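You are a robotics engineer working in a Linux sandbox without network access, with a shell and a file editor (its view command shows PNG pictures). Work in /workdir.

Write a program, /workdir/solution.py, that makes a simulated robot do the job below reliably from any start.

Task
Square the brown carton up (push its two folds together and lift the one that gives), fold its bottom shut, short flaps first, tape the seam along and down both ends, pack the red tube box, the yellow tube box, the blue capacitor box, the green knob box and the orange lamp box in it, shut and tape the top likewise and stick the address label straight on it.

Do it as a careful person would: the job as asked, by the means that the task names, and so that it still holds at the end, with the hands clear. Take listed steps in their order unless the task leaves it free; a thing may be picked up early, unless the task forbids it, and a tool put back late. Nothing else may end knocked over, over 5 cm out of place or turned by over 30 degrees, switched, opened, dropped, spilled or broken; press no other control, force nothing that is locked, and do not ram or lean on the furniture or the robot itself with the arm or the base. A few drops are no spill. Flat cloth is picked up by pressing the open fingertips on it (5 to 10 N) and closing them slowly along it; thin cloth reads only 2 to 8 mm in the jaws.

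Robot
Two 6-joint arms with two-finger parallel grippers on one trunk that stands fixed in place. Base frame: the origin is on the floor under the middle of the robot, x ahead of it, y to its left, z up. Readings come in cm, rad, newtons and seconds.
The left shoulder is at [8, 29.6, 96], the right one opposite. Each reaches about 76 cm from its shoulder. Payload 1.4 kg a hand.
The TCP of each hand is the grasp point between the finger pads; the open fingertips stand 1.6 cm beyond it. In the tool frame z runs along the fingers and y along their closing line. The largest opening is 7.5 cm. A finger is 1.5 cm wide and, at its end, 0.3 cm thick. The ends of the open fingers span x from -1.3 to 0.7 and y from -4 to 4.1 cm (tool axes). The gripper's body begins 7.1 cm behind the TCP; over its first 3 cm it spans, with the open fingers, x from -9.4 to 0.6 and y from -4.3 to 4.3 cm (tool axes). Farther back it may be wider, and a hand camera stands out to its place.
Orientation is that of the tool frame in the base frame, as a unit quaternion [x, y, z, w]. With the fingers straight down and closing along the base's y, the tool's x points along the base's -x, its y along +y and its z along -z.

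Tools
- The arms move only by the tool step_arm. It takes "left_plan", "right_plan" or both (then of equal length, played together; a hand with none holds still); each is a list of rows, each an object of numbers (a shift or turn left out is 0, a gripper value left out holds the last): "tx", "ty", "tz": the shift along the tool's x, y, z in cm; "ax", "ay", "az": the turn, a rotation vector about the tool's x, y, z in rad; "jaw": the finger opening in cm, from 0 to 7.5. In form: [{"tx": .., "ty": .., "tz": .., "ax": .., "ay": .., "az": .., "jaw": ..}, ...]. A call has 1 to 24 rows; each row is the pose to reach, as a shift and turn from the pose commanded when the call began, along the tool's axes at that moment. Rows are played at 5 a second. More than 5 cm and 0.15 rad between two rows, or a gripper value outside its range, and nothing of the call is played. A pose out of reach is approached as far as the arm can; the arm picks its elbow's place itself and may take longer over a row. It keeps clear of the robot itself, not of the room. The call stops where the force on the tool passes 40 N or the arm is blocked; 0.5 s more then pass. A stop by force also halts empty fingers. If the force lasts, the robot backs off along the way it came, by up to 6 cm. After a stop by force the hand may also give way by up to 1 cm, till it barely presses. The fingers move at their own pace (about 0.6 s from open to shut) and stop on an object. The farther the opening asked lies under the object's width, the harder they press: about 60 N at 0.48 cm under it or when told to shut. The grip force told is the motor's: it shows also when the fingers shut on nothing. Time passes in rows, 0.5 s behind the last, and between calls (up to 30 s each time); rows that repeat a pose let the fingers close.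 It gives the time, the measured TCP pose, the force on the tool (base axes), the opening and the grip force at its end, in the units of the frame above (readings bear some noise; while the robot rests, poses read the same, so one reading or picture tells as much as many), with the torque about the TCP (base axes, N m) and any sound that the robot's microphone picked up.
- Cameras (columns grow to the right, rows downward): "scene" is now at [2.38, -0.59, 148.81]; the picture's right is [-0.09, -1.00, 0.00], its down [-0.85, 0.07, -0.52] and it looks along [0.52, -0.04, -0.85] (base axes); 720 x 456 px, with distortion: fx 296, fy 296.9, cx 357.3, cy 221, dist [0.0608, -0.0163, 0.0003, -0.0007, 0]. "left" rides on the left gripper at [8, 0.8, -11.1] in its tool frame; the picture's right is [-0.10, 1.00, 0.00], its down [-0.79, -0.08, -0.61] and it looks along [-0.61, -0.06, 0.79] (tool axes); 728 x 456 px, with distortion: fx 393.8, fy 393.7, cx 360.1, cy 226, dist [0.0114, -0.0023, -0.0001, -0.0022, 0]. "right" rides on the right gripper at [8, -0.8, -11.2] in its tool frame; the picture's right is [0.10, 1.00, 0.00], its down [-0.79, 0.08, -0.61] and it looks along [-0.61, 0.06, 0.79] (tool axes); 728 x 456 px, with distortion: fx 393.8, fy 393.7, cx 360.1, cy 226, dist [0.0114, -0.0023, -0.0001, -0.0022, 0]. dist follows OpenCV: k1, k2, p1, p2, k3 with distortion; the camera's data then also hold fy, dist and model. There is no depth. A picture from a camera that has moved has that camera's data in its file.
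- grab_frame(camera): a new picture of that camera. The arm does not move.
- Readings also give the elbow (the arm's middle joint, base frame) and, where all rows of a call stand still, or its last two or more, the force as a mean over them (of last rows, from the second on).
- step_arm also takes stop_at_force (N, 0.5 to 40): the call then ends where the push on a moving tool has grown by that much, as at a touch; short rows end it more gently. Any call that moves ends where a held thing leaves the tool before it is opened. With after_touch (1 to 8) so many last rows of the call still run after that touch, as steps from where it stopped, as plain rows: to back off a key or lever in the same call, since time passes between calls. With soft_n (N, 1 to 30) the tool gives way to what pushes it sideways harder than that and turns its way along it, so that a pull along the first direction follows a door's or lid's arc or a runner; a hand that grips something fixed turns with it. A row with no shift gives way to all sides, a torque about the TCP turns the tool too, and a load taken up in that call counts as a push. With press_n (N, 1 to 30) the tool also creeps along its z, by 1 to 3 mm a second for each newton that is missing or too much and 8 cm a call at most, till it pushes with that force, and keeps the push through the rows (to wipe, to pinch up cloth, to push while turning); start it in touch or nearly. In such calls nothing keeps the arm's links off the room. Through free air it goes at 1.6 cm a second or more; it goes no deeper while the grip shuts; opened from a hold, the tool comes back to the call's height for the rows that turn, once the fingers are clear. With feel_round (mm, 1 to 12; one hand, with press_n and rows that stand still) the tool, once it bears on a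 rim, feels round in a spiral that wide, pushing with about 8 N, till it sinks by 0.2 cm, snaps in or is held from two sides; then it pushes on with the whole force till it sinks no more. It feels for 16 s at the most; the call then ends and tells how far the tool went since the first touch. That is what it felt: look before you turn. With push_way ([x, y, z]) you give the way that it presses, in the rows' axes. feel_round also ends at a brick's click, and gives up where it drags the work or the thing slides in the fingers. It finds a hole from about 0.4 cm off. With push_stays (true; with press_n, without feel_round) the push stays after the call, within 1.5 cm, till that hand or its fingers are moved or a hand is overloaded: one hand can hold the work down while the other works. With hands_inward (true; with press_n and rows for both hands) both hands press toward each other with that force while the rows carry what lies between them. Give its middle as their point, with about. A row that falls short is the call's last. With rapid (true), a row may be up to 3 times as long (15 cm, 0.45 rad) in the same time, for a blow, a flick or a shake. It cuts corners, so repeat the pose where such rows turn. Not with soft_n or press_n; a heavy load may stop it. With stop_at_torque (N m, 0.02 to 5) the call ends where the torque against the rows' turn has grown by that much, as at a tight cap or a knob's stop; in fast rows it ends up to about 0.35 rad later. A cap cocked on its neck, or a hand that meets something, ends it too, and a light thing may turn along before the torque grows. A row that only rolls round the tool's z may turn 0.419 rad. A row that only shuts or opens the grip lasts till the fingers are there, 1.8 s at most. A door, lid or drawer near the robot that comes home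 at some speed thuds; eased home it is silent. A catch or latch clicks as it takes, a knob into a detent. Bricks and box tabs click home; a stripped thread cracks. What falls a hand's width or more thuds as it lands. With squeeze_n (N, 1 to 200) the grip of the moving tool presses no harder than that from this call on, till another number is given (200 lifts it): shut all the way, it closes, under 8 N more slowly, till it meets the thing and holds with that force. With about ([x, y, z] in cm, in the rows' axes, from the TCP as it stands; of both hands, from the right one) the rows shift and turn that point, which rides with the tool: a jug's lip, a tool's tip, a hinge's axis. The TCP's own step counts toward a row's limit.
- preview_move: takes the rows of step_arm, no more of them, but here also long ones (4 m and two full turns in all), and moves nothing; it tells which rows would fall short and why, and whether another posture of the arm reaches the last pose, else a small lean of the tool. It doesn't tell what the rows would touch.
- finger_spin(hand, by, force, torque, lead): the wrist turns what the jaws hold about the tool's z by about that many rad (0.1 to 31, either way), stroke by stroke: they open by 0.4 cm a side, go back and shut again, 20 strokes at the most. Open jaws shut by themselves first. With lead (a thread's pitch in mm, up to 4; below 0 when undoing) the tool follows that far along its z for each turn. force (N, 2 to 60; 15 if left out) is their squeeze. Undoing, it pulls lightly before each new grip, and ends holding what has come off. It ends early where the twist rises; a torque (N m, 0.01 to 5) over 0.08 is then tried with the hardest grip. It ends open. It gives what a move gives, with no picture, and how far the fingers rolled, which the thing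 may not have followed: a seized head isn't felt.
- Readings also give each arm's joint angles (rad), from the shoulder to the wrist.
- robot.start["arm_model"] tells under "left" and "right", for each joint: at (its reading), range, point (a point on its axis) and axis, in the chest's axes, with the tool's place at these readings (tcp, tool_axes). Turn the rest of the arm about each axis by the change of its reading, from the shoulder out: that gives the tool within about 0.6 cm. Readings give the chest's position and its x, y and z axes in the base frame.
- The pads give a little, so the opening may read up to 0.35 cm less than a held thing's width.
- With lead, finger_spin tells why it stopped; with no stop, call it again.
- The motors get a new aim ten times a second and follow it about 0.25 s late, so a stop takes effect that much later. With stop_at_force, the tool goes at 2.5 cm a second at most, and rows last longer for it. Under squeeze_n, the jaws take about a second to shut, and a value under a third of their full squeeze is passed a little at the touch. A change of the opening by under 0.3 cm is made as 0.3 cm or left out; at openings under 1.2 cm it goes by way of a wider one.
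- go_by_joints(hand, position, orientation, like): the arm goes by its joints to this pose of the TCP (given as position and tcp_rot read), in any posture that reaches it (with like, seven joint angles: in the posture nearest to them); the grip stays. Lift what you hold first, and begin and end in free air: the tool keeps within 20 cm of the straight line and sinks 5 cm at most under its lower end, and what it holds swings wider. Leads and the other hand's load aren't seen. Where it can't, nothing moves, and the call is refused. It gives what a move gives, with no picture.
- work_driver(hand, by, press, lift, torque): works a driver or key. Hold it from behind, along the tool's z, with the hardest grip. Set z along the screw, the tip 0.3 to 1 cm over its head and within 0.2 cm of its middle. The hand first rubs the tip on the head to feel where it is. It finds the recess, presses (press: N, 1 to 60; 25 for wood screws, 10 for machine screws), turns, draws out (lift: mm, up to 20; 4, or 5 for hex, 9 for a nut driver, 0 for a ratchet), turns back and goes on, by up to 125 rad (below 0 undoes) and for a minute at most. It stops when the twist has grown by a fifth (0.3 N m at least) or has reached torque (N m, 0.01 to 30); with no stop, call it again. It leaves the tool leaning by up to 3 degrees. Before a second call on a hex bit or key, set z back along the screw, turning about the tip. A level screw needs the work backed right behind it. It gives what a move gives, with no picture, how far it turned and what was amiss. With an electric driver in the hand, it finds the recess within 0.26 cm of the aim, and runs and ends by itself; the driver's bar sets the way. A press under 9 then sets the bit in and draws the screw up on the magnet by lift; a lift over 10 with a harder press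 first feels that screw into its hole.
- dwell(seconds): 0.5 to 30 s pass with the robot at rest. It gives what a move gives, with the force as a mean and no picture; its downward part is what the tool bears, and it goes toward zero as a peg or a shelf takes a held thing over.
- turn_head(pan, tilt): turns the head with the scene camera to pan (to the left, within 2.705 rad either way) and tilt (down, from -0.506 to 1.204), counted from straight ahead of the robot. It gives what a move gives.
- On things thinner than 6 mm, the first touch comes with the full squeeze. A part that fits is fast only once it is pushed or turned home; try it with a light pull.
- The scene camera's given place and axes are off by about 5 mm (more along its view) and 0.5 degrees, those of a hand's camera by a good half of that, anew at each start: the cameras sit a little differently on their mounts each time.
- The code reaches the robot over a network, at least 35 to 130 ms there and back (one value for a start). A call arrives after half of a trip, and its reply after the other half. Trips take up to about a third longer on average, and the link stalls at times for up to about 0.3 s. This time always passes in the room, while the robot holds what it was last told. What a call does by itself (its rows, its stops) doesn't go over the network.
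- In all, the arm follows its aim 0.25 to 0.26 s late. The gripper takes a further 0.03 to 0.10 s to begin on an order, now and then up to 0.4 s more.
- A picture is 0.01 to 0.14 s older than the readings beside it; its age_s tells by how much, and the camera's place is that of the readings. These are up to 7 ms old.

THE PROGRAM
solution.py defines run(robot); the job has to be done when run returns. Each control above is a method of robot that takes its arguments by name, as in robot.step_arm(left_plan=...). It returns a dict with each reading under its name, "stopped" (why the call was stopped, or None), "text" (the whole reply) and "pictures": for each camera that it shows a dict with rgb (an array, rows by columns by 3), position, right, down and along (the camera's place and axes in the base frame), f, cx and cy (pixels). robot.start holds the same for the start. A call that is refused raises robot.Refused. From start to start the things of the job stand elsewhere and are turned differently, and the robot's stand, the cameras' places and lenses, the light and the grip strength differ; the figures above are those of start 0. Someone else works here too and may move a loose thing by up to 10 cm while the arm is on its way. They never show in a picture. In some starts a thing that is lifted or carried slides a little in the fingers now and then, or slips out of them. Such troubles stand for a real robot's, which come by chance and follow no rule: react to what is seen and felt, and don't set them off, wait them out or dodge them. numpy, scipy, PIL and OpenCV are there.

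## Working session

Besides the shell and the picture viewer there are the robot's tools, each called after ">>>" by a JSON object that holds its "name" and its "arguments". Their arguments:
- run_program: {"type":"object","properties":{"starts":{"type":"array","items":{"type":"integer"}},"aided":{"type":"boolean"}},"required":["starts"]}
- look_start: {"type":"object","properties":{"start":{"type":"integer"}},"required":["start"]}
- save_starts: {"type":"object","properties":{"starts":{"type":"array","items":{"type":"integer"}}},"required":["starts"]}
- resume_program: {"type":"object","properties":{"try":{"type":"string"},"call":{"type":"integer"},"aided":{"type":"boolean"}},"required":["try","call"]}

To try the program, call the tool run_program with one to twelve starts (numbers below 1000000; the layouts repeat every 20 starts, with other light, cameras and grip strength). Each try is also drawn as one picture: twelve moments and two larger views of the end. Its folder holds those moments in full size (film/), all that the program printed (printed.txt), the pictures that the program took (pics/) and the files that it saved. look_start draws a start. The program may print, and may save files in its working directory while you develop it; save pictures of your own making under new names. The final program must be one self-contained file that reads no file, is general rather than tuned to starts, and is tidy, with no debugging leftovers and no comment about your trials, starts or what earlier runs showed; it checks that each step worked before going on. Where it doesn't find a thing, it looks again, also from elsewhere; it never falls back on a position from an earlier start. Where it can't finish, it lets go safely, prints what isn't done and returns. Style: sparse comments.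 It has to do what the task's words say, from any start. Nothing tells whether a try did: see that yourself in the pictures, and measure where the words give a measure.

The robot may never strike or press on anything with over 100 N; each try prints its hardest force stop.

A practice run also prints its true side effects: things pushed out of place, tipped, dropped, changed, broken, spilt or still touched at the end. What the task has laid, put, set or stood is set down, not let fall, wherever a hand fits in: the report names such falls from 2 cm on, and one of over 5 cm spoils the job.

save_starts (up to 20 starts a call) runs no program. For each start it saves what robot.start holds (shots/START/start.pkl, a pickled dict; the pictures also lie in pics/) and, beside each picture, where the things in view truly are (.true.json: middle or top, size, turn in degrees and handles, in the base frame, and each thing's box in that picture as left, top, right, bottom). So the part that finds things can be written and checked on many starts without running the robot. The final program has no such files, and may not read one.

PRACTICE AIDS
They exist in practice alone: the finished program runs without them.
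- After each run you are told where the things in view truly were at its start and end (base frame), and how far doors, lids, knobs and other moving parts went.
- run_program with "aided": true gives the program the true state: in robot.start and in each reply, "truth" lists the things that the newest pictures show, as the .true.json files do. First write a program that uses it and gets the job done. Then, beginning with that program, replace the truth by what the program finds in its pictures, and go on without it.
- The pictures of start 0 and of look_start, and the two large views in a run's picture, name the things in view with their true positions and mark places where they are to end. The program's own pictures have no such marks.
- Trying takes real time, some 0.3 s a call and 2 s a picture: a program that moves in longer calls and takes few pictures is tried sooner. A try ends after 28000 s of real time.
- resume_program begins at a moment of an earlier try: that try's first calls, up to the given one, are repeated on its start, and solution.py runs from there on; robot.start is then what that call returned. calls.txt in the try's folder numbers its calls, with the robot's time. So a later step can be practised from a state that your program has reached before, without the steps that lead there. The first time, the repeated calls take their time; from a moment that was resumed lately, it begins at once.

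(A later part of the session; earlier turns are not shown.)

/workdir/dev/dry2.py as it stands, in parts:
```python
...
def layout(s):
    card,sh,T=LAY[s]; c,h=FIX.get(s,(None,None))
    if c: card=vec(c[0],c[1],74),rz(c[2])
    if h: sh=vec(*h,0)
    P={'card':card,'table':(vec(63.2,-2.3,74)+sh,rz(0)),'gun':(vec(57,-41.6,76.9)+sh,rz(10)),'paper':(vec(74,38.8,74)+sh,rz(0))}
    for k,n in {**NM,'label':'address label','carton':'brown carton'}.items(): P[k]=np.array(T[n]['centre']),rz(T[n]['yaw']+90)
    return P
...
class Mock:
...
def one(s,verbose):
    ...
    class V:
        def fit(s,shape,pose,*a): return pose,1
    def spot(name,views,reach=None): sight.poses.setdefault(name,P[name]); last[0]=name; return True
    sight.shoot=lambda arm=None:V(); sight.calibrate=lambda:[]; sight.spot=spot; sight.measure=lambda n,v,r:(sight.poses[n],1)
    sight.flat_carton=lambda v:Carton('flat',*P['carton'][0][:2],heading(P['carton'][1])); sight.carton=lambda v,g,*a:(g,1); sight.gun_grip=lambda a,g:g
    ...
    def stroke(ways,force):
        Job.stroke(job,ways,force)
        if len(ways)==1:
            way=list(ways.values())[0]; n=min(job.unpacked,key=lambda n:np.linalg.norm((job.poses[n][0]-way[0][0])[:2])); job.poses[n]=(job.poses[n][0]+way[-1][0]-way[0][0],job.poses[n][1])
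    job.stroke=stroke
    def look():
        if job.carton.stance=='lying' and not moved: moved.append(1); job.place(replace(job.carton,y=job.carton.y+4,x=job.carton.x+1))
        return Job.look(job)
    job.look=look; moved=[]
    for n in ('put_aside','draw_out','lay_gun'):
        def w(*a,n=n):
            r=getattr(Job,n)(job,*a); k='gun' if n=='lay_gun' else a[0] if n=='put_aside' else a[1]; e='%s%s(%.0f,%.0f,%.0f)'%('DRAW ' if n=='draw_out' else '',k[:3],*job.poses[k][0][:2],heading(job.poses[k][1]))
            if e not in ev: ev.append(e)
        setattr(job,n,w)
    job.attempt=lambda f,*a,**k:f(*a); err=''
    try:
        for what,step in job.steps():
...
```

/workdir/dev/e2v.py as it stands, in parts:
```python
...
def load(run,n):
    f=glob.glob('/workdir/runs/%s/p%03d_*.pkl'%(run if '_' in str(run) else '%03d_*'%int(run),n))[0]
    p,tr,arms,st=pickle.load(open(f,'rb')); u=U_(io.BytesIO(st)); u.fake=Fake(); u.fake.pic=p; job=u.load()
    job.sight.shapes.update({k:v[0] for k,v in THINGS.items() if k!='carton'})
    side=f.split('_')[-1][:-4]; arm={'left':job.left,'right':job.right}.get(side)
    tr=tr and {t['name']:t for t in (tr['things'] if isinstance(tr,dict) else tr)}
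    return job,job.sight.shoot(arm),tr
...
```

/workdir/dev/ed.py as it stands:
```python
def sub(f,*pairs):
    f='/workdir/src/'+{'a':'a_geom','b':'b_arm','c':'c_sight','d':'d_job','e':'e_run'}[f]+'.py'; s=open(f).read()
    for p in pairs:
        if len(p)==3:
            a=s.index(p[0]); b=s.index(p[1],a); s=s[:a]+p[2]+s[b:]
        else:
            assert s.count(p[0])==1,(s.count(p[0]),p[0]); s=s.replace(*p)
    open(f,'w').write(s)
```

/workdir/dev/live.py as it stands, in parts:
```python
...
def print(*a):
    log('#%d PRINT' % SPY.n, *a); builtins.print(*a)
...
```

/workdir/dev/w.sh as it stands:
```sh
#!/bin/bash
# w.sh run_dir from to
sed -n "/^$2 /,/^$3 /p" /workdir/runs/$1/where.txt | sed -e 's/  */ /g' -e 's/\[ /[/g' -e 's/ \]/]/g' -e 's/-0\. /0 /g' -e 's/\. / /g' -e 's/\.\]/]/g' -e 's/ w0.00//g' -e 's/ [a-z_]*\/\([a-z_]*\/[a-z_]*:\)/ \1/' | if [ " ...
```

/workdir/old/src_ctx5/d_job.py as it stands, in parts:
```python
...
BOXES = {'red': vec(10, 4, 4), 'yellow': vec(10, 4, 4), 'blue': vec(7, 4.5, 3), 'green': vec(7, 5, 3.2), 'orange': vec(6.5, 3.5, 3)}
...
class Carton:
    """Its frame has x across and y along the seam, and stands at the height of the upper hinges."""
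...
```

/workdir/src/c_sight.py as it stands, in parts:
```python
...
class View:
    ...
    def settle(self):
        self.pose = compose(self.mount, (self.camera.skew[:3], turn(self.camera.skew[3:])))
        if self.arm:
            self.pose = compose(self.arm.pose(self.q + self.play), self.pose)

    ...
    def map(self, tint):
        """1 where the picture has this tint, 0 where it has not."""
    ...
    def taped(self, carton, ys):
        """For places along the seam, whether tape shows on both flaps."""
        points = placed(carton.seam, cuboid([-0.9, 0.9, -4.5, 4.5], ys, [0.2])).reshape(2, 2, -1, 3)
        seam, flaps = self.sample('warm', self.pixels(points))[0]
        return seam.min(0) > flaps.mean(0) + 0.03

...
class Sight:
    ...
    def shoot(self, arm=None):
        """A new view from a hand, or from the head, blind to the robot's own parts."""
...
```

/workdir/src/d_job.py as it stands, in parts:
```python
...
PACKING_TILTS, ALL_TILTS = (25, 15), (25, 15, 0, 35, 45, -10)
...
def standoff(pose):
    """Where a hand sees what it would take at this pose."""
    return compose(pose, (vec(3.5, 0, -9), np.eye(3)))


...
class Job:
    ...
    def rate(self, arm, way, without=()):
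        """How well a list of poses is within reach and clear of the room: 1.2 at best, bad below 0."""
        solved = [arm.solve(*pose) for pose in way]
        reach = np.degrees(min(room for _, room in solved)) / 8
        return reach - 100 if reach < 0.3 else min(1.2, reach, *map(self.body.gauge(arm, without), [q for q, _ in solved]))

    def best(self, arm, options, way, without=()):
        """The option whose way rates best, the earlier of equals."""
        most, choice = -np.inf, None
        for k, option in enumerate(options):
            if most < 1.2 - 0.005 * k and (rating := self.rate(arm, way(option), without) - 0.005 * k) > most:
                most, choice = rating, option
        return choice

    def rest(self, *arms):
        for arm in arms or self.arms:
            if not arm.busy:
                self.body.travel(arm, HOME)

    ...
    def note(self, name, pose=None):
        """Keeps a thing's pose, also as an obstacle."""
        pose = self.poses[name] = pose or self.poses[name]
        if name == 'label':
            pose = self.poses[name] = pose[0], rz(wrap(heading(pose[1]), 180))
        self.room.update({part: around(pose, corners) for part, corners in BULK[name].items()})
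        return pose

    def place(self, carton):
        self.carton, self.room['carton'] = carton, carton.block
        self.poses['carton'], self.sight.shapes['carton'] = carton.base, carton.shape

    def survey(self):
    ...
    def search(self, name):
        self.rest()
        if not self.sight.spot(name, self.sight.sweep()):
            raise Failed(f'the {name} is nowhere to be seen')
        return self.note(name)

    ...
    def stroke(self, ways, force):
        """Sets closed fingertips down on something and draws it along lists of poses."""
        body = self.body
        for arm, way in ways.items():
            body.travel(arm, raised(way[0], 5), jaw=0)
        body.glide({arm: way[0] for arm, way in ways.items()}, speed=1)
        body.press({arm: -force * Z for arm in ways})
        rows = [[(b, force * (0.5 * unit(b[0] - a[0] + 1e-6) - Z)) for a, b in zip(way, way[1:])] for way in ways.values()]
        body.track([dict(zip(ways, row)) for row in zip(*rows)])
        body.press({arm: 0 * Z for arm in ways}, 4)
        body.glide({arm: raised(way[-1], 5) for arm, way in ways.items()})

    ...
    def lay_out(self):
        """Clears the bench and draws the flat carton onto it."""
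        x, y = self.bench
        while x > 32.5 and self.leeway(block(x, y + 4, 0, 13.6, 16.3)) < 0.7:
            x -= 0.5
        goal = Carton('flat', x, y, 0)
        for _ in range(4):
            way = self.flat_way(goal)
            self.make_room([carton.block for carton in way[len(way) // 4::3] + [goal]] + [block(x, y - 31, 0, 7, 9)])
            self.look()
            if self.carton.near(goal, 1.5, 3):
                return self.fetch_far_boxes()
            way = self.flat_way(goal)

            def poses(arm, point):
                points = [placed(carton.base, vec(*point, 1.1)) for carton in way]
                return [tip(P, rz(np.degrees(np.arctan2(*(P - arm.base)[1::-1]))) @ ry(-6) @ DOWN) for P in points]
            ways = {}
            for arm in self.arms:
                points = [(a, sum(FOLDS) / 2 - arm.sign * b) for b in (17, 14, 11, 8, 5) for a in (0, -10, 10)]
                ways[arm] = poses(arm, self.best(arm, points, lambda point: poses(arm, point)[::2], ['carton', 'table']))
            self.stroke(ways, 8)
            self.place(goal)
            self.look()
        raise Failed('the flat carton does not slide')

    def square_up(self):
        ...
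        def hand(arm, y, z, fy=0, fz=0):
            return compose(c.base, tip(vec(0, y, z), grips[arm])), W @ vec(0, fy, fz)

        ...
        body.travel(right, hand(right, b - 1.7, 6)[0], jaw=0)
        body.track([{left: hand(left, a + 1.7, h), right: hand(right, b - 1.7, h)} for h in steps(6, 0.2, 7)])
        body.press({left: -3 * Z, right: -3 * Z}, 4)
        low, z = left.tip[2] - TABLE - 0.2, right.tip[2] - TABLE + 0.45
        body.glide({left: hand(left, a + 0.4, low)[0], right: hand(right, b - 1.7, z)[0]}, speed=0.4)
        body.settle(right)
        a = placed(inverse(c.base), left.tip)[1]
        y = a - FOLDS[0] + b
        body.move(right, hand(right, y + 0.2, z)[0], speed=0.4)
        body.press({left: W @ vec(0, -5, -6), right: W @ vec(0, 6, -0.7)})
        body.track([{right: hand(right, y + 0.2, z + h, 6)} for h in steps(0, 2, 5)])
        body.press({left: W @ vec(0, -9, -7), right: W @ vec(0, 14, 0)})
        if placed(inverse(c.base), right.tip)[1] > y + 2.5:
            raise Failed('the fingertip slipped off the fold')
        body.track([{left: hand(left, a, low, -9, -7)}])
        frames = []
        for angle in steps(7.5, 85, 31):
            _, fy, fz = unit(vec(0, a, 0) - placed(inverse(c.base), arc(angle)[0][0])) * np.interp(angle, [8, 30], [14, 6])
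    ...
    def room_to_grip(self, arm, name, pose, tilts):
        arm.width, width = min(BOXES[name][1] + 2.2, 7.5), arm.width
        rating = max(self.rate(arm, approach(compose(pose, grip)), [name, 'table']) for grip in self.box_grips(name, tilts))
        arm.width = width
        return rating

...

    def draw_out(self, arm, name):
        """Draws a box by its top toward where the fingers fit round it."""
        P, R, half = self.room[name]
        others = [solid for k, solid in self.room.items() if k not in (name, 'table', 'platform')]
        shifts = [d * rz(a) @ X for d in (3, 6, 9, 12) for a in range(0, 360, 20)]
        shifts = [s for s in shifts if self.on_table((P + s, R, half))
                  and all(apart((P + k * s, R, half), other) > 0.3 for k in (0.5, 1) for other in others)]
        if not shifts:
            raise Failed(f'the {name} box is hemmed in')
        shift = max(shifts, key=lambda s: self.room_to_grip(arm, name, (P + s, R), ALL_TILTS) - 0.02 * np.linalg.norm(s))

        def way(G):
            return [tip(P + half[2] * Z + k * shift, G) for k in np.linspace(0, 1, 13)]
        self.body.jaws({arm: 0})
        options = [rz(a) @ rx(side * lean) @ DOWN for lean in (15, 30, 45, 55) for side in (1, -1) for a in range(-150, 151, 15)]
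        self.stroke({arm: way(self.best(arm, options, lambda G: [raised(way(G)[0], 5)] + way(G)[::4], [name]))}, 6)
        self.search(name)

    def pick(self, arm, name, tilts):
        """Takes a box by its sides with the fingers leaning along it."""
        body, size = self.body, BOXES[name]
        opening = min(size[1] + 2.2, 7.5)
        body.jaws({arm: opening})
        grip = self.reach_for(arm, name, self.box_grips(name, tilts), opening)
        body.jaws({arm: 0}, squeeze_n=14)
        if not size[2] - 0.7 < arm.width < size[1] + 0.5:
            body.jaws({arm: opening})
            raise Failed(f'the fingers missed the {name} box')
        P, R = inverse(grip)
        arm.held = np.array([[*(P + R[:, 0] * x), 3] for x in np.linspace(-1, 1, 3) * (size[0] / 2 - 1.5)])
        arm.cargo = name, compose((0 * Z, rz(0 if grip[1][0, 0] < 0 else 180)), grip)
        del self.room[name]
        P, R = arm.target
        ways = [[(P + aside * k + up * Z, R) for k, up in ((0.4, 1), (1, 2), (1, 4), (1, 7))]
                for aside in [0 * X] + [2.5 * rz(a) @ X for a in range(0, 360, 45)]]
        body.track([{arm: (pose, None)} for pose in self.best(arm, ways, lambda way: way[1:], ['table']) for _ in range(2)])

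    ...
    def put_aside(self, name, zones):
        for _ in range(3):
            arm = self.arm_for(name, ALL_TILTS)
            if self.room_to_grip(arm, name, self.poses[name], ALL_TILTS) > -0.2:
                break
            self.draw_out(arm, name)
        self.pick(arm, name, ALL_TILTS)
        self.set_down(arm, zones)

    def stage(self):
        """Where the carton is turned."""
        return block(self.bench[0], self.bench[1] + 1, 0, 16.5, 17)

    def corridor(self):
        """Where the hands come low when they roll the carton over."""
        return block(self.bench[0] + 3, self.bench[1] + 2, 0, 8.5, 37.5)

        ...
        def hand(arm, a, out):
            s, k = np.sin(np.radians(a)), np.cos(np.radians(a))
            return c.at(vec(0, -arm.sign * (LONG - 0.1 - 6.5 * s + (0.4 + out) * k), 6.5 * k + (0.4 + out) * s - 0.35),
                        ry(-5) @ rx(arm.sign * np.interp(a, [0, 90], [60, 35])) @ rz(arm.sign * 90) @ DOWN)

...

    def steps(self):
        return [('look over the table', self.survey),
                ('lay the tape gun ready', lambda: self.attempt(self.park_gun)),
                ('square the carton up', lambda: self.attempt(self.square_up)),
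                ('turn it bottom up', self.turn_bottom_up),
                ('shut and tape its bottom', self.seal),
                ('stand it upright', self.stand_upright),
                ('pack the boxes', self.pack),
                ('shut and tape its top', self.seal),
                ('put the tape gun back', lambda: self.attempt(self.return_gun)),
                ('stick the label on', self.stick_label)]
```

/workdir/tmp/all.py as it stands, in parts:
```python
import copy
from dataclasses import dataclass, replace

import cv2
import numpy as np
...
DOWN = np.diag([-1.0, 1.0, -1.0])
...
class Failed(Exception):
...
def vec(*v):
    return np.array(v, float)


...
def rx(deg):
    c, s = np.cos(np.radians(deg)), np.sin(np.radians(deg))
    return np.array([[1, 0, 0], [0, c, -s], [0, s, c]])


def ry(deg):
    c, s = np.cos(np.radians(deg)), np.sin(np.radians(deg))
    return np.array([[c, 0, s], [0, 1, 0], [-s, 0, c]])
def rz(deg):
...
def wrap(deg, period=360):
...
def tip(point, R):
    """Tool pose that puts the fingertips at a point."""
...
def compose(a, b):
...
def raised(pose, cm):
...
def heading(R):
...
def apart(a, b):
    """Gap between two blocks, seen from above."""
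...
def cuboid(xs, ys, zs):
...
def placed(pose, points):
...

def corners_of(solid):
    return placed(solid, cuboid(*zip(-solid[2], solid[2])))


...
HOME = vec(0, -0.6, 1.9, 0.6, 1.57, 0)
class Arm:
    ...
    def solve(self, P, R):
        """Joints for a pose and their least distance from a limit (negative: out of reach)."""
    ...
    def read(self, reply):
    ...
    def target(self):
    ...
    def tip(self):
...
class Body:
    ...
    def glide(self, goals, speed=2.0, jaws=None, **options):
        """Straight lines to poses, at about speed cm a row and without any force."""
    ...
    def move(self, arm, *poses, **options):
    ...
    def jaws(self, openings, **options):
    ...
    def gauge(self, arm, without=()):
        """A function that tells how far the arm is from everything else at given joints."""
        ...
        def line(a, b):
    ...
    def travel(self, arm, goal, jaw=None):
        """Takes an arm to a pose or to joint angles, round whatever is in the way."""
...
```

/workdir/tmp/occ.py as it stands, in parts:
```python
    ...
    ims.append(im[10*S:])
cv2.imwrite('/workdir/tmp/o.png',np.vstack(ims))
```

View /workdir/start0/pics/000_scene.png

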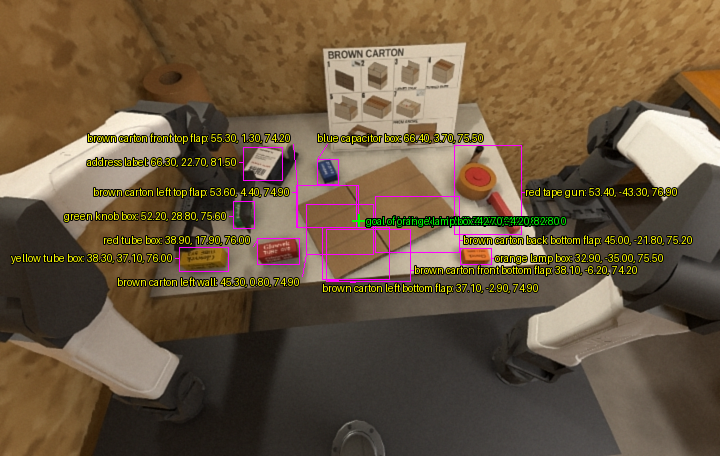

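```bash
cd /workdir && sed -i '/body.track(\[{left: hand(left, a, low, -9, -7)}\])/d' src/d_job.py && python3 - <<'E'
exec(open('dev/ed.py').read())
sub('d',("""        body.move(right, hand(right, y + 0.2, z)[0], speed=0.4)
""","""        body.glide({left: hand(left, a, low)[0], right: hand(right, y + 0.2, z)[0]}, speed=0.4)
"""))
E
cat > tmp/f1.py <<'E'
import sys; sys.argv=['x']; exec(open('/workdir/dev/dry2.py').read().split("if __name__")[0])
def setup(s):
    P=layout(s); robot=Mock(); robot.start=pickle.load(open(f'/workdir/shots/{s}/start.pkl','rb')); body=Body(robot); body.note=lambda r:r
    sight=Sight(body); sight.poses.update(P); job=Job(body,sight)
    body.drive=lambda *a,**k:None; sight.calibrate=lambda:[]; sight.spot=lambda *a:True
    sight.flat_carton=lambda v:Carton('flat',*P['carton'][0][:2],heading(P['carton'][1]))
    for a in body.arms: a.q=a.goal=HOME.copy()
    job.survey(); return job
if __name__=='__main__':
  for s in range(20):
    job=setup(s); job.place(Carton('flat',*job.bench,0))
    for n in BOXES:
        pose=job.poses[n]
        if pose[0][0]<55 or abs(pose[0][1])>25: continue
        print(s,n,pose[0][:2],round(wrap(heading(pose[1]),180)),'card',job.poses['card'][0][:2],round(heading(job.poses['card'][1])),'label',job.poses['label'][0][:2],'bench',np.array(job.bench))
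        for arm in job.arms:
            arm.width=6.7; best=[]
            for tilt in (15,25,35,45,55,65):
              for side in (0,-12,12):
                for flip in (0,180):
                  for cam in (0,180):
                    for along in (0,-1.5,1.5):
                        g=rz(flip)@vec(along,0,0.6),rz(flip)@ry(-tilt)@rx(side)@rz(cam)@DOWN
                        p=compose(pose,g); q,r=arm.solve(*p); q2,r2=arm.solve(*raised(p,3.5))
                        c=min(job.body.gauge(arm,[n,'table'])(q),job.body.gauge(arm,[n,'table'])(q2)); t=job.body.gauge(arm,[k for k in job.room if k!='table'])(q)
                        best.append((round(min(np.degrees(min(r,r2))/8,c,t+0.9,1.2)-abs(side)*0.02-tilt*0.002,2),tilt,side,cam,along,round(np.degrees(min(r,r2))),round(c,1),round(t,1),round(np.degrees(arm.solve(*standoff(p))[1]))))
            print('   ',arm.side,[tuple(map(float,max(b for b in best if (b[2]==0)==k))) for k in (True,False)])
E
python3 tmp/f1.py | sed 's/\.0,/,/g; s/\.0)/)/g'
```

```text
0 blue [66.4  3.7] 17 card [ 74.9 -18.7] -1 label [66.3 22.7] bench [41.  0.]
    left [(-1.72, 55, 0, 0, 1.5, -13, -1.6, -0.5, 41), (0.51, 45, -12, 0, 0, 13, 0.8, 0.4, 54)]
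    right [(-1.73, 55, 0, 0, 0, 13, -1.6, -0.5, 62), (-1.01, 45, 12, 0, -1.5, -5, 0.8, 0.4, 56)]
2 blue [56.6 12.5] 25 card [ 73.1 -24.6] 4 label [75.3 12.4] bench [41.  0.]
    left [(1.17, 15, 0, 0, -1.5, 19, 2.1, 0.5, 31), (0.74, 35, 12, 0, 1.5, 18, 2.8, 0.1, 33)]
    right [(0.94, 45, 0, 0, -1.5, 22, 1, 0.9, 62), (0.51, 45, 12, 0, 0, 18, 0.8, 0.4, 63)]
5 blue [63.8  2.7] 9 card [ 70.5 -14. ] -2 label [61.7 16.6] bench [41.  0.]
    left [(0.94, 45, 0, 0, 0, 11, 1, 0.9, 49), (0.74, 35, -12, 0, -1.5, 17, 1.9, 0.1, 56)]
    right [(0.94, 45, 0, 0, -1.5, 15, 1, 0.9, 58), (0.51, 45, 12, 0, 0, 16, 0.8, 0.4, 62)]
9 blue [58.9 16.3] -14 card [ 73.2 -12.1] 1 label [69.5 18.6] bench [41.  0.]
    left [(1.15, 25, 0, 0, -1.5, 44, 1.2, 0.6, 63), (0.87, 45, 12, 0, 1.5, 63, 1.4, 0.4, 59)]
    right [(-4.36, 65, 0, 0, -1.5, -34, 0.4, -2.9, -24), (-2.63, 65, 12, 0, 0, -18, 1.9, -3.2, 32)]
10 green [59.4 24.4] -10 card [ 74.4 -11. ] 0 label [68.5 20.8] bench [41.  0.]
    left [(1.15, 25, 0, 0, -1.5, 48, 1.3, 0.7, 64), (0.87, 45, 12, 0, -1.5, 71, 1.6, 0.5, 47)]
    right [(-8.08, 65, 0, 0, -1.5, -64, -3.1, -2.5, -51), (-5.73, 65, 12, 0, -1.5, -43, -2.9, -2.7, -19)]
17 blue [68.1  2.2] 36 card [ 74.8 -15.9] 0 label [66.6 14.7] bench [41.  0.]
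    left [(-4.17, 65, 0, 0, -1.5, -32, -1.7, -2.9, -29), (-2.12, 55, -12, 180, -1.5, -14, -0.8, -2.1, -5)]
    right [(-0.79, 55, 0, 0, 0, 6, -0.7, -0.5, 60), (-0.64, 55, 12, 0, -1.5, 10, -0.3, -0.7, 58)]
17 green [57.1 22.5] 60 card [ 74.8 -15.9] 0 label [66.6 14.7] bench [41.  0.]
    left [(1.17, 15, 0, 0, 1.5, 16, 1.3, 0.6, 19), (0.67, 25, -12, 0, 1.5, 52, 1.7, 0.1, 48)]
    right [(-2.23, 65, 0, 0, 0, -14, -1.6, -3, 54), (-2.29, 55, -12, 0, -1.5, -16, -1.6, -0.5, 55)]
18 blue [69.2  3.3] -88 card [ 72.8 -10.6] 0 label [68.5 20.8] bench [41.  0.]
    left [(-5.82, 65, 0, 0, -1.5, -46, -0.2, -2.9, -48), (-2.89, 65, 12, 0, -1.5, -20, -0.9, -3.1, 6)]
    right [(-7.28, 65, 0, 0, -1.5, -57, 1.9, -2.8, -58), (-4.33, 65, -12, 0, -1.5, -32, 3.2, -3, -18)]
```

```bash
cd /workdir && cat > tmp/f2.py <<'E'
exec(open('/workdir/tmp/f1.py').read().split("if __name__=='__main__':\n  for s")[0].replace("if __name__","if 0 and __name__") )
E
sed -i 's/^if __name__==.__main__.:$/if len(ARGS)==1 and ARGS[0].endswith("f1.py"):/; 1s/^import sys; /import sys; ARGS=sys.argv; /' tmp/f1.py
cat > tmp/f2.py <<'E'
exec(open('/workdir/tmp/f1.py').read())
for s in (0,17,18):
    job=setup(s); job.place(Carton('flat',*job.bench,0)); P,R=job.poses['blue']
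    for n in BOXES:
        if n!='blue': del job.room[n]
    print(s,P,heading(R)); 
    for arm in job.arms:
        print(arm.side)
        for x in (66,63,60,57,54):
            print(x,np.array([max(job.room_to_grip(arm,'blue',(vec(x,y,P[2]),R),ALL_TILTS),-9) for y in range(18,-13,-3)]))
E
python3 tmp/f2.py; dev/w.sh 064_start0 158 176 L | sed 's/ [a-z_/]*:1[0-9]*//; s/ w[0-9.]*//g'
```

```text
0 [66.4  3.7 75.5] 17.000000000000004
left
66 [-2.4 -1.9  0.5  1.2  0.6 -9.  -9.  -9.  -9.  -9.  -9. ]
63 [-1.7 -0.8  1.2  1.2  1.2  1.2 -9.  -9.  -9.  -9.  -9. ]
60 [ 0.3  1.2  1.2  1.2  1.2  1.2  1.2 -9.  -9.  -9.  -9. ]
57 [ 1.2  1.2  1.2  1.2  1.2  1.2  1.2  1.2 -9.  -9.  -9. ]
54 [ 1.2  1.2  1.2  0.9  0.4  0.4  0.4  0.4  0.4 -9.  -9. ]
right
66 [-9.  -9.  -9.  -9.  -9.  -9.   1.2  1.2  1.2  1.2  1.2]
63 [-9.  -9.  -9.  -9.   1.   1.2  1.2  1.2  1.2  1.2  1.2]
60 [-9.  -9.  -9.   1.2  1.2  1.2  1.2  1.2  1.2  1.2  1.2]
57 [-9.  -9.   1.2  1.2  1.2  1.2  1.2  1.2  1.2  1.2  1.2]
54 [-9.   0.1  1.2  0.9  0.4  0.4  0.4  0.4  0.4  0.4  0.4]
17 [68.1  2.2 75.5] -144.0
left
66 [-4.6 -3.3 -9.  -9.  -9.  -9.  -9.  -9.  -9.  -9.  -9. ]
63 [-1.9 -1.7 -0.8  0.2 -9.  -9.  -9.  -9.  -9.  -9.  -9. ]
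60 [-1.7 -1.2  0.2  1.2  1.2 -9.  -9.  -9.  -9.  -9.  -9. ]
57 [ 0.8  1.2  1.2  1.2  1.2  0.9 -9.  -9.  -9.  -9.  -9. ]
54 [ 1.2  1.2  1.2  0.8  0.1  0.1  0.1 -9.  -9.  -9.  -9. ]
right
66 [-9.  -9.  -9.  -9.  -9.  -9.   1.2  1.2  1.2  1.2  1.2]
63 [-9.  -9.  -9.  -9.   0.8  1.2  1.2  1.2  1.2  1.2  1.2]
60 [-9.  -9.  -9.   1.2  1.2  1.2  1.2  1.2  1.2  1.2  1.2]
57 [-9.   0.8  1.2  1.2  1.2  1.2  1.2  1.2  1.2  1.2  1.2]
54 [0.8 1.2 1.2 0.8 0.1 0.1 0.1 0.1 0.1 0.1 0.1]
18 [69.2  3.3 75.5] -88.0
left
66 [-9 -9 -9 -9 -9 -9 -9 -9 -9 -9 -9]
63 [-9 -9 -9 -9 -9 -9 -9 -9 -9 -9 -9]
60 [-9 -9 -9 -9 -9 -9 -9 -9 -9 -9 -9]
57 [ 0.4  0.6  0.3  0.1  0.1  0.1  0.1  0.1 -9.  -9.  -9. ]
54 [ 1.2  1.2  1.   0.1  0.1  0.1  0.1  0.1  0.1  0.1 -9. ]
right
66 [-9 -9 -9 -9 -9 -9 -9 -9 -9 -9 -9]
63 [-9 -9 -9 -9 -9 -9 -9 -9 -9 -9 -9]
60 [-9 -9 -9 -9 -9 -9 -9 -9 -9 -9 -9]
57 [-9.  -9.  -9.  -9.  -9.  -9.   0.1  0.1  0.1  0.1  0.1]
54 [-9.  -9.  -9.  -9.   0.1  0.1  0.1  0.1  0.1  0.1  0.1]
158 358 look/shoot:699 L [38.4 29.3 119.7] e[0.9 -0.8 0.9] f[2 -2 6]
159 360 L [38.4 29.4 119.7] e[0.9 -0.7 0.8] f[2 -1 5]
160 365 draw_out/stroke:984 L [60.2 19.3 104.7] e[-6.4 15.6 22.7] f[-10 3 -5]
161 370 draw_out/stroke:984 L [66.8 4.5 80.5] e[0.2 0.9 -1.5] f[-11 5 2]
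162 371 draw_out/stroke:985 L [67.4 4.1 77.3] e[0.8 0.4 0.3] f[-13 6 6]
163 373 draw_out/stroke:986 L [67.4 4.1 76.9] e[0.8 0.4 -0.1] f[-4 2 10]
164 376 draw_out/stroke:988 L [66 6.7 76.9] e[0.8 0.4 -0.1] f[10 -6 4]
165 377 draw_out/stroke:989 L [66.1 6.5 77.2] e[1 0.2 0.2] f[8 -2 -2]
166 378 draw_out/stroke:990 L [65.7 6.6 80.5] e[0.6 0.3 -1.5] f[-1 0 -3]
167 384 search/rest:844 L [55.5 23.1 109.3] e[18 -7 -9.5] f[6 -2 3]
168 388 search/rest:844 L [38.2 29.3 119.8] e[0.7 -0.8 0.9] f[2 -1 5]
169 388 sweep/shoot:699 L [38.2 29.3 119.8] e[0.7 -0.8 0.9] f[2 -1 5]
170 390 L [38.2 29.4 119.5] e[0.6 -0.8 0.7] f[1 -1 3]
171 395 draw_out/stroke:984 L [58.2 20.9 107.6] e[-7.2 15.5 25.6] f[-10 3 -7]
172 401 draw_out/stroke:984 L [65 6.5 80.6] e[-0.3 1.1 -1.4] f[-8 4 1]
173 402 draw_out/stroke:985 L [65.8 6 77.1] e[0.4 0.6 0.1] f[-14 6 6]
174 404 draw_out/stroke:986 L [65.7 5.9 76.9] e[0.4 0.4 -0.1] f[-10 6 11]
175 407 draw_out/stroke:988 L [64.4 11.1 74.1] e[-1.5 2.7 -2.9] f[9 -7 4]
176 408 draw_out/stroke:989 L [65.4 9.7 74.7] e[-0.4 1.4 -2.3] f[4 -2 -1]
```

```bash
cd /workdir && python3 - <<'E'
exec(open('dev/ed.py').read())
sub('d',
("    def draw_out(self, arm, name):","    def pick(self",'''    def draw_out(self, name):
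        """Draws a box by its top toward a shoulder, to where the fingers fit round it."""
        body, (P, R, half) = self.body, self.room[name]
        others = [solid for k, solid in self.room.items() if k not in (name, 'table', 'platform')]

        def way(shift, G):
            P, R, half = self.room[name]
            behind = 0.4 * shift / np.abs(shift @ R / half).max()
            return [tip(P + half[2] * Z - behind + k * shift, G) for k in np.linspace(0, 1, 4 + int(np.linalg.norm(shift) * 1.5))]

        def poses(*option):
            path = way(*option)
            return [standoff(path[0]), raised(path[0], 4), *path[::6], path[-1]]
        body.jaws({arm: 0 for arm in self.arms})
        plans = []
        for arm in self.arms:
            outward = np.degrees(np.arctan2(*(P - arm.base)[1::-1]))
            for angle, length in product(outward + vec(0, -12, 12, -24, 24), (5, 8, 11, 14)):
                shift = -length * rz(angle) @ X
                if all(apart((P + k * shift, R, half), other) > 0.3 for k in (0.3, 0.65, 1) for other in others):
                    # The fingertips hold well only along their closing line.
                    grips = [rz(angle + skew - 90 * side) @ rx(side * lean) @ DOWN
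                             for skew in (0, -15, 15) for lean in (25, 35, 45, 55) for side in (1, -1)]
                    G = self.best(arm, grips, lambda G: poses(shift, G), [name, 'table'])
                    gain = min(max(self.room_to_grip(a, name, (P + k * shift, R), ALL_TILTS) for a in self.arms) for k in (0.8, 1))
                    if self.rate(arm, poses(shift, G), [name, 'table']) > 0:
                        plans.append((gain - 0.03 * length - 0.01 * abs(angle - outward), arm, shift, G))
        if not plans:
            raise Failed(f'the {name} box is out of reach')
        _, arm, shift, G = max(plans, key=lambda plan: plan[0])
        self.rest()
        body.travel(arm, standoff(way(shift, G)[0]))
        if not self.sight.spot(name, [self.sight.shoot(arm)], 3):
            raise Failed(f'the {name} box is not where it seemed to be')
        self.note(name)
        self.stroke({arm: way(shift, G)}, 5)
        self.search(name)

'''),
("self.draw_out(arm, name)","self.draw_out(name)"),
("""            body.travel(arm, raised(way[0], 5), jaw=0)
        body.glide({arm: way[0] for arm, way in ways.items()}, speed=1)
""","""            body.travel(arm, raised(way[0], 4), jaw=0)
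        body.glide({arm: raised(way[0], 1.5) for arm, way in ways.items()}, speed=1)
        body.settle(*ways)
        body.glide({arm: way[0] for arm, way in ways.items()}, speed=0.6)
"""),
("""        x, y = self.bench
        while x > 32.5""","""        x, y = min(self.bench[0], 38), self.bench[1]
        while x > 32.5"""))
sub('a',("from dataclasses import dataclass, replace\n","from dataclasses import dataclass, replace\nfrom itertools import product\n"),
("def corners_of(solid):","def steps(",""))
s=open('dev/dry2.py').read()
s=s.replace("        def fit(s,shape,pose,*a): return pose,1\n","        def fit(s,shape,pose,*a): return pose,1\n        def taped(s,*a): return np.ones(3,bool)\n")
s=s.replace("    job.look=look;","    job.look=look; job.shows=lambda *a:False;")
s=s.replace("a[0] if n=='put_aside' else a[1]","a[0]")
s=s.replace("job.poses[n]=(job.poses[n][0]+way[-1][0]-way[0][0],job.poses[n][1])","job.poses[n]=(job.poses[n][0]+way[-1][0]-way[0][0],job.poses[n][1]); last[0]=n")
open('dev/dry2.py','w').write(s)
E
nproc; (for g in "0 17 18 5" "8 15 16 1" "2 3 4 6" "7 9 10 11" "12 13 14 19"; do python3 dev/dry2.py $g > tmp/dry_${g%% *}.txt 2>&1 & done; wait); cat tmp/dry_*.txt | cut -c1-700
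```

```text
2
== 0 bench [41.  0.] gun(48,-50,55) yel(49,44,0) ora(34,-50,-90) gre(34,44,90) red(60,39,45) DRAW blu(62,6,17) blu(56,28,0) sq 39.0 gun(57,-42,10) rows 6966 41s 
    turn_ro/spin:1153 r platform -1.0
== 17 bench [41.  0.] gun(56,-43,55) ora(34,-54,-90) yel(56,38,90) red(34,38,90) DRAW blu(64,4,-144) blu(37,-45,-90) gre(56,26,-90) sq 39.0 gun(57,-47,10) rows 7122 39s 
    put_asi/pick:1279 l table -0.6; pack_bo/pick:1279 l table -0.6
== 18 bench [41.  0.] gun(48,-50,55) ora(34,-50,-90) yel(52,44,0) gre(34,44,90) red(60,36,0) DRAW blu(56,9,-88) blu(58,27,0) sq 39.0 gun(57,-42,10) rows 6902 37s 
    put_asi/pick:1277 l wall -0.3
== 5 bench [41.  0.] gun(48,-50,55) ora(30,-56,0) yel(30,38,90) gre(30,26,90) red(52,38,90) rows 751 14s ERR <lambda>:1660 | <lambda>:82 | square_up:1052 | lay_out:1034 | fetch_far_boxes:1369 | <lambda>:82 | w:79 | put_aside:1347 | set_down:1331 | travel:400 | route:391 Failed('no clear way for the left arm')
== 12 bench [41.  0.] gun(56,-43,55) ora(30,-56,0) gre(30,38,90) yel(54,24,90) red(30,24,-90) blu(56,38,0) sq 39.0 gun(52,-47,10) rows 6879 40s 
    put_asi/set_down:1331 l paper -0.0; turn_ro/spin:1153 r platform -1.0
== 13 bench [41.  0.] gun(48,-50,55) yel(49,44,0) gre(25,32,90) red(34,27,90) sq 39.0 gun(47,-42,10) rows 6556 32s 
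    stand_u/tumble:1194 l red -0.3; stand_u/tumble:1195 l red -0.3
== 14 bench [41.  0.] gun(48,-50,55) ora(30,-56,0) gre(30,38,90) yel(31,27,45) red(54,26,90) DRAW blu(50,14,89) blu(56,38,0) sq 39.0 gun(52,-47,10) rows 6960 41s 
    put_asi/set_down:1331 l paper -0.1; pick/reach_for:976 l label -0.2
== 19 bench [41.  0.] gun(56,-43,55) gre(34,48,90) ora(36,-46,0) yel(43,46,90) red(54,48,0) blu(56,39,90) sq 39.0 gun(57,-37,10) rows 6844 26s 
== 2 bench [41.  0.] gun(56,-43,55) gre(56,38,90) yel(60,28,0) blu(62,20,0) red(34,38,90) sq 39.0 gun(57,-47,10) rows 6723 37s 
    set_dow/release:1295 l table -3.0; turn_ro/spin:1153 r platform -1.0
== 3 bench [41.  0.] gun(56,-43,55) gre(34,48,90) blu(43,48,90) ora(36,-46,0) red(54,48,0) sq 39.0 gun(57,-37,10) rows 6699 33s 
    pack_bo/pick:1279 l table -0.6
== 4 bench [41.  0.] gun(48,-50,55) red(25,42,90) gre(31,32,90) blu(34,44,90) yel(31,21,0) sq 39.0 gun(47,-42,10) rows 6670 35s 
    stand_u/tumble:1194 l yellow -0.3; stand_u/tumble:1195 l yellow -0.3
== 6 bench [41.  0.] gun(56,-43,55) yel(30,45,90) ora(28,-45,-90) blu(38,48,90) red(48,46,90) sq 39.0 gun(52,-37,10) rows 6795 30s 
== 7 bench [41. -1.] gun(48,-50,55) gre(30,36,90) ora(30,-56,0) yel(31,26,45) red(56,38,45) blu(55,27,0) sq 39.0 gun(52,-47,10) rows 6678 43s 
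== 9 bench [41.  0.] gun(48,-50,55) ora(34,-50,-90) red(48,44,0) gre(34,44,90) yel(60,42,45) blu(58,32,-45) sq 39.0 gun(57,-42,10) rows 6618 36s 
    turn_ro/spin:1153 r platform -1.0
== 10 bench [41.  0.] gun(48,-50,55) ora(34,-50,-90) yel(49,44,0) red(37,42,0) sq 39.0 gun(57,-42,10) rows 6472 30s 
== 11 bench [41.  0.] gun(56,-43,55) yel(34,46,90) ora(36,-46,0) blu(43,48,90) red(54,48,0) sq 39.0 gun(57,-37,10) rows 6723 27s 
    pack_bo/pick:1279 l table -0.6
== 8 bench [36. -1.] gun(46,-52,55) gre(25,39,90) yel(38,39,45) blu(26,30,90) DRAW red(20,17,-74) rows 786 20s ERR <lambda>:1660 | <lambda>:82 | square_up:1052 | lay_out:1034 | fetch_far_boxes:1369 | <lambda>:82 | w:79 | put_aside:1345 | w:79 | draw_out:1263 Failed('the red box is out of reach')
    park_gu/lay_gun:1530 r card -0.9; park_gu/lay_gun:1532 r card -1.0; put_asi/set_down:1331 l wall -0.1; set_dow/release:1295 l wall -0.0; set_dow/release:1295 l green -0.1
== 15 bench [37. -5.] gun(46,-52,55) ora(22,-56,0) gre(25,38,90) red(34,32,90) blu(31,-52,0) yel(25,26,90) sq 33.5 gun(42,-47,10) rows 6774 40s 
    IK l turn_bo/tumble:1194 -8 q6; IK l turn_bo/tumble:1195 -8 q6; IK l stand_u/tumble:1194 -5 q6; IK r stand_u/tumble:1191 -2 q4; IK l stand_u/tumble:1192 -5 q6; IK l stand_u/tumble:1195 -3 q4; turn_bo/tumble:1192 l red -0.0; stand_u/tumble:1194 l red -0.1; stand_u/tumble:1195 l red -0.1
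== 16 bench [41.  0.] gun(56,-43,55) yel(37,46,0) blu(48,44,-90) ora(24,-45,-90) red(25,30,90) gre(26,42,-90) sq 39.0 gun(47,-37,10) rows 6881 38s 
    pick/reach_for:987 l label -0.6; pick/reach_for:976 r platform -0.7; turn_ro/spin:1153 r platform -1.0
== 1 bench [41.  0.] gun(48,-50,55) yel(25,38,90) gre(31,27,45) blu(32,39,90) red(40,33,90) sq 39.0 gun(47,-47,10) rows 6704 34s 
    set_dow/release:1295 l yellow -0.3; turn_bo/tumble:1192 l red -2.2; turn_bo/tumble:1194 l red -1.3; stand_u/tumble:1194 l red -0.2; stand_u/tumble:1195 l red -0.2; pack_bo/pick:1279 r platform -0.0
```

```bash
cd /workdir && cat > tmp/f3.py <<'E'
exec(open('/workdir/tmp/f1.py').read())
def plan(job,s):
    k=6; im=np.full((int(85*k),int(125*k),3),255,np.uint8)
    px=lambda p:(int((62-p[1])*k),int((90-p[0])*k))
    def rect(b,col,t=1):
        c=placed(b,cuboid(*zip(-b[2],b[2]))); cv2.polylines(im,[cv2.convexHull(np.array([px(p) for p in c],np.int32))],True,col,t)
    near,l,r=job.edges; cv2.rectangle(im,px((near,l)),px((near+66.4,r)),(200,200,200),1)
    cols={'red':(0,0,255),'yellow':(0,200,200),'blue':(255,0,0),'green':(0,160,0),'orange':(0,128,255),'carton':(40,80,140)}
    for n,b in job.room.items():
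        if n not in('table','wall','mast'): rect(b,cols.get(n,(0,0,0)),2 if n in cols else 1)
    rect(job.stage(),(255,0,255)); rect(job.corridor(),(255,180,255))
    for x in range(10,90,10):
        for y in range(-50,60,10): cv2.circle(im,px((x,y)),3 if y==0 or x==40 else 1,(0,0,0),-1)
    cv2.putText(im,str(s),(5,30),0,1,(0,0,0),2); return im
if ARGS[0].endswith('f3.py'):
    ims=[plan(setup(int(s)),s) for s in ARGS[1:]]
    cv2.imwrite('/workdir/tmp/o.png',np.vstack([np.hstack(ims[i:i+2]) for i in range(0,len(ims),2)]))
E
python3 tmp/f3.py 5 8 15 1
```

```text
(no output)
```

View /workdir/tmp/o.png

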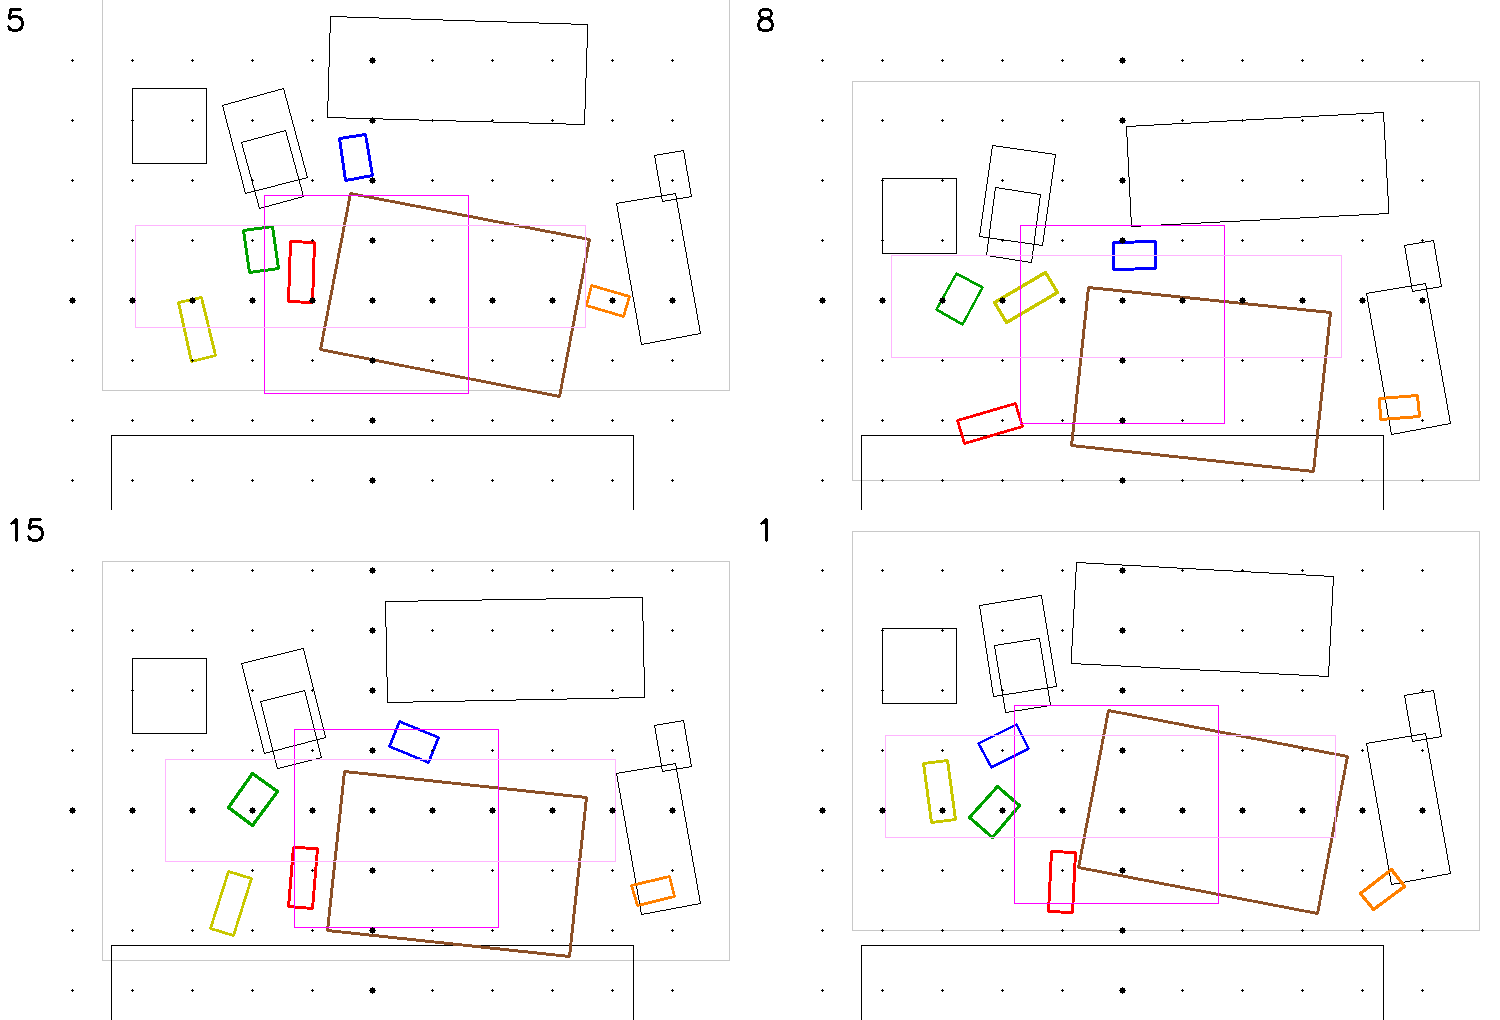

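```bash
cd /workdir && cat > tmp/f4.py <<'E'
exec(open('/workdir/tmp/f3.py').read())
job=setup(8); n='red'; pose=job.poses[n]; arm=job.left; arm.width=6.2; best=[]
for tilt in (-10,0,15,25,35,45):
  for side in (0,-8,8,-15,15):
    for flip in (0,180):
        for along in (0,-2,2,-3.5,3.5):
            g=rz(flip)@vec(along,0,0.4),rz(flip)@ry(-tilt)@rx(side)@DOWN
            p=compose(pose,g); out=[]
            for pp in (p,raised(p,3.5),standoff(p)):
                q,r=arm.solve(*pp); out+=[np.degrees(r)/8,job.body.gauge(arm,[n,'table'])(q)]
            best.append((min(out),tilt,side,flip,along,*out))
best.sort(reverse=True)
for sd in (0,8,15): print(np.array([b for b in best if abs(b[2])==sd][:3]))
old=Body.route
def route(self,arm,goal):
    try: return old(self,arm,goal)
    except Failed:
        print('start',arm.goal.round(2).tolist(),arm.target[0],'goal',goal.round(2).tolist(),arm.pose(goal)[0])
        for q in np.linspace(arm.goal,goal,8):
            print({k:round(float(d),1) for k in self.room if (d:=self.gauge(arm,[j for j in self.room if j!=k])(q))<4})
        raise
Body.route=route
one(5,False)
E
python3 tmp/f4.py | cut -c1-200
```

```text
[[ -2.  -10.    0.    0.    3.5   4.5  -2.    4.8  -2.    4.4  -1.6]
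 [ -2.2   0.    0.    0.    3.5   3.5  -2.2   3.8  -2.2   3.8  -2. ]
 [ -2.4 -10.    0.    0.    2.    4.1  -2.4   4.3  -2.4   4.4  -2. ]]
[[ -1.5 -10.   -8.    0.    3.5   5.   -1.5   5.2  -1.5   4.   -0.5]
 [ -1.6   0.   -8.    0.    3.5   4.   -1.6   4.3  -1.6   4.5  -0.9]
 [ -1.9 -10.   -8.    0.    2.    4.6  -1.9   4.8  -1.9   4.   -0.9]]
[[ -1.2 -10.  -15.    0.    3.5   5.5  -1.2   5.3  -1.2   3.5   0.6]
 [ -1.3   0.  -15.    0.    3.5   4.5  -1.3   4.8  -1.3   4.2   0.1]
 [ -1.5  15.  -15.    0.    3.5   3.2  -1.5   3.6  -1.5   3.9  -0.8]]
start [0.49, 1.15, 0.77, 0.55, 2.01, 0.49] [63.8  5.2 83.4] goal [0.04, 0.57, 1.87, -0.08, 1.6, 0.03] [56.5 28.5 83.4]
{'feeder': 2.7}
{'label': 1.3, 'feeder': -0.3}
{'label': -1.9, 'feeder': -3.3}
{'label': -2.2, 'feeder': -3.4}
{'paper': 3.5, 'label': -2.2, 'feeder': -3.4}
{'paper': 0.9, 'label': -1.0, 'feeder': -2.7}
{'paper': -0.3, 'label': 2.3, 'feeder': 0.7}
{'paper': 1.3, 'feeder': 3.9, 'red': 3.0}
== 5 bench [41.  0.] gun(48,-50,55) ora(30,-56,0) yel(30,38,90) gre(30,26,90) red(52,38,90) rows 751 6s ERR <lambda>:1660 | <lambda>:82 | square_up:1052 | lay_out:1034 | fetch_far_boxes:1369 | <lambda
```

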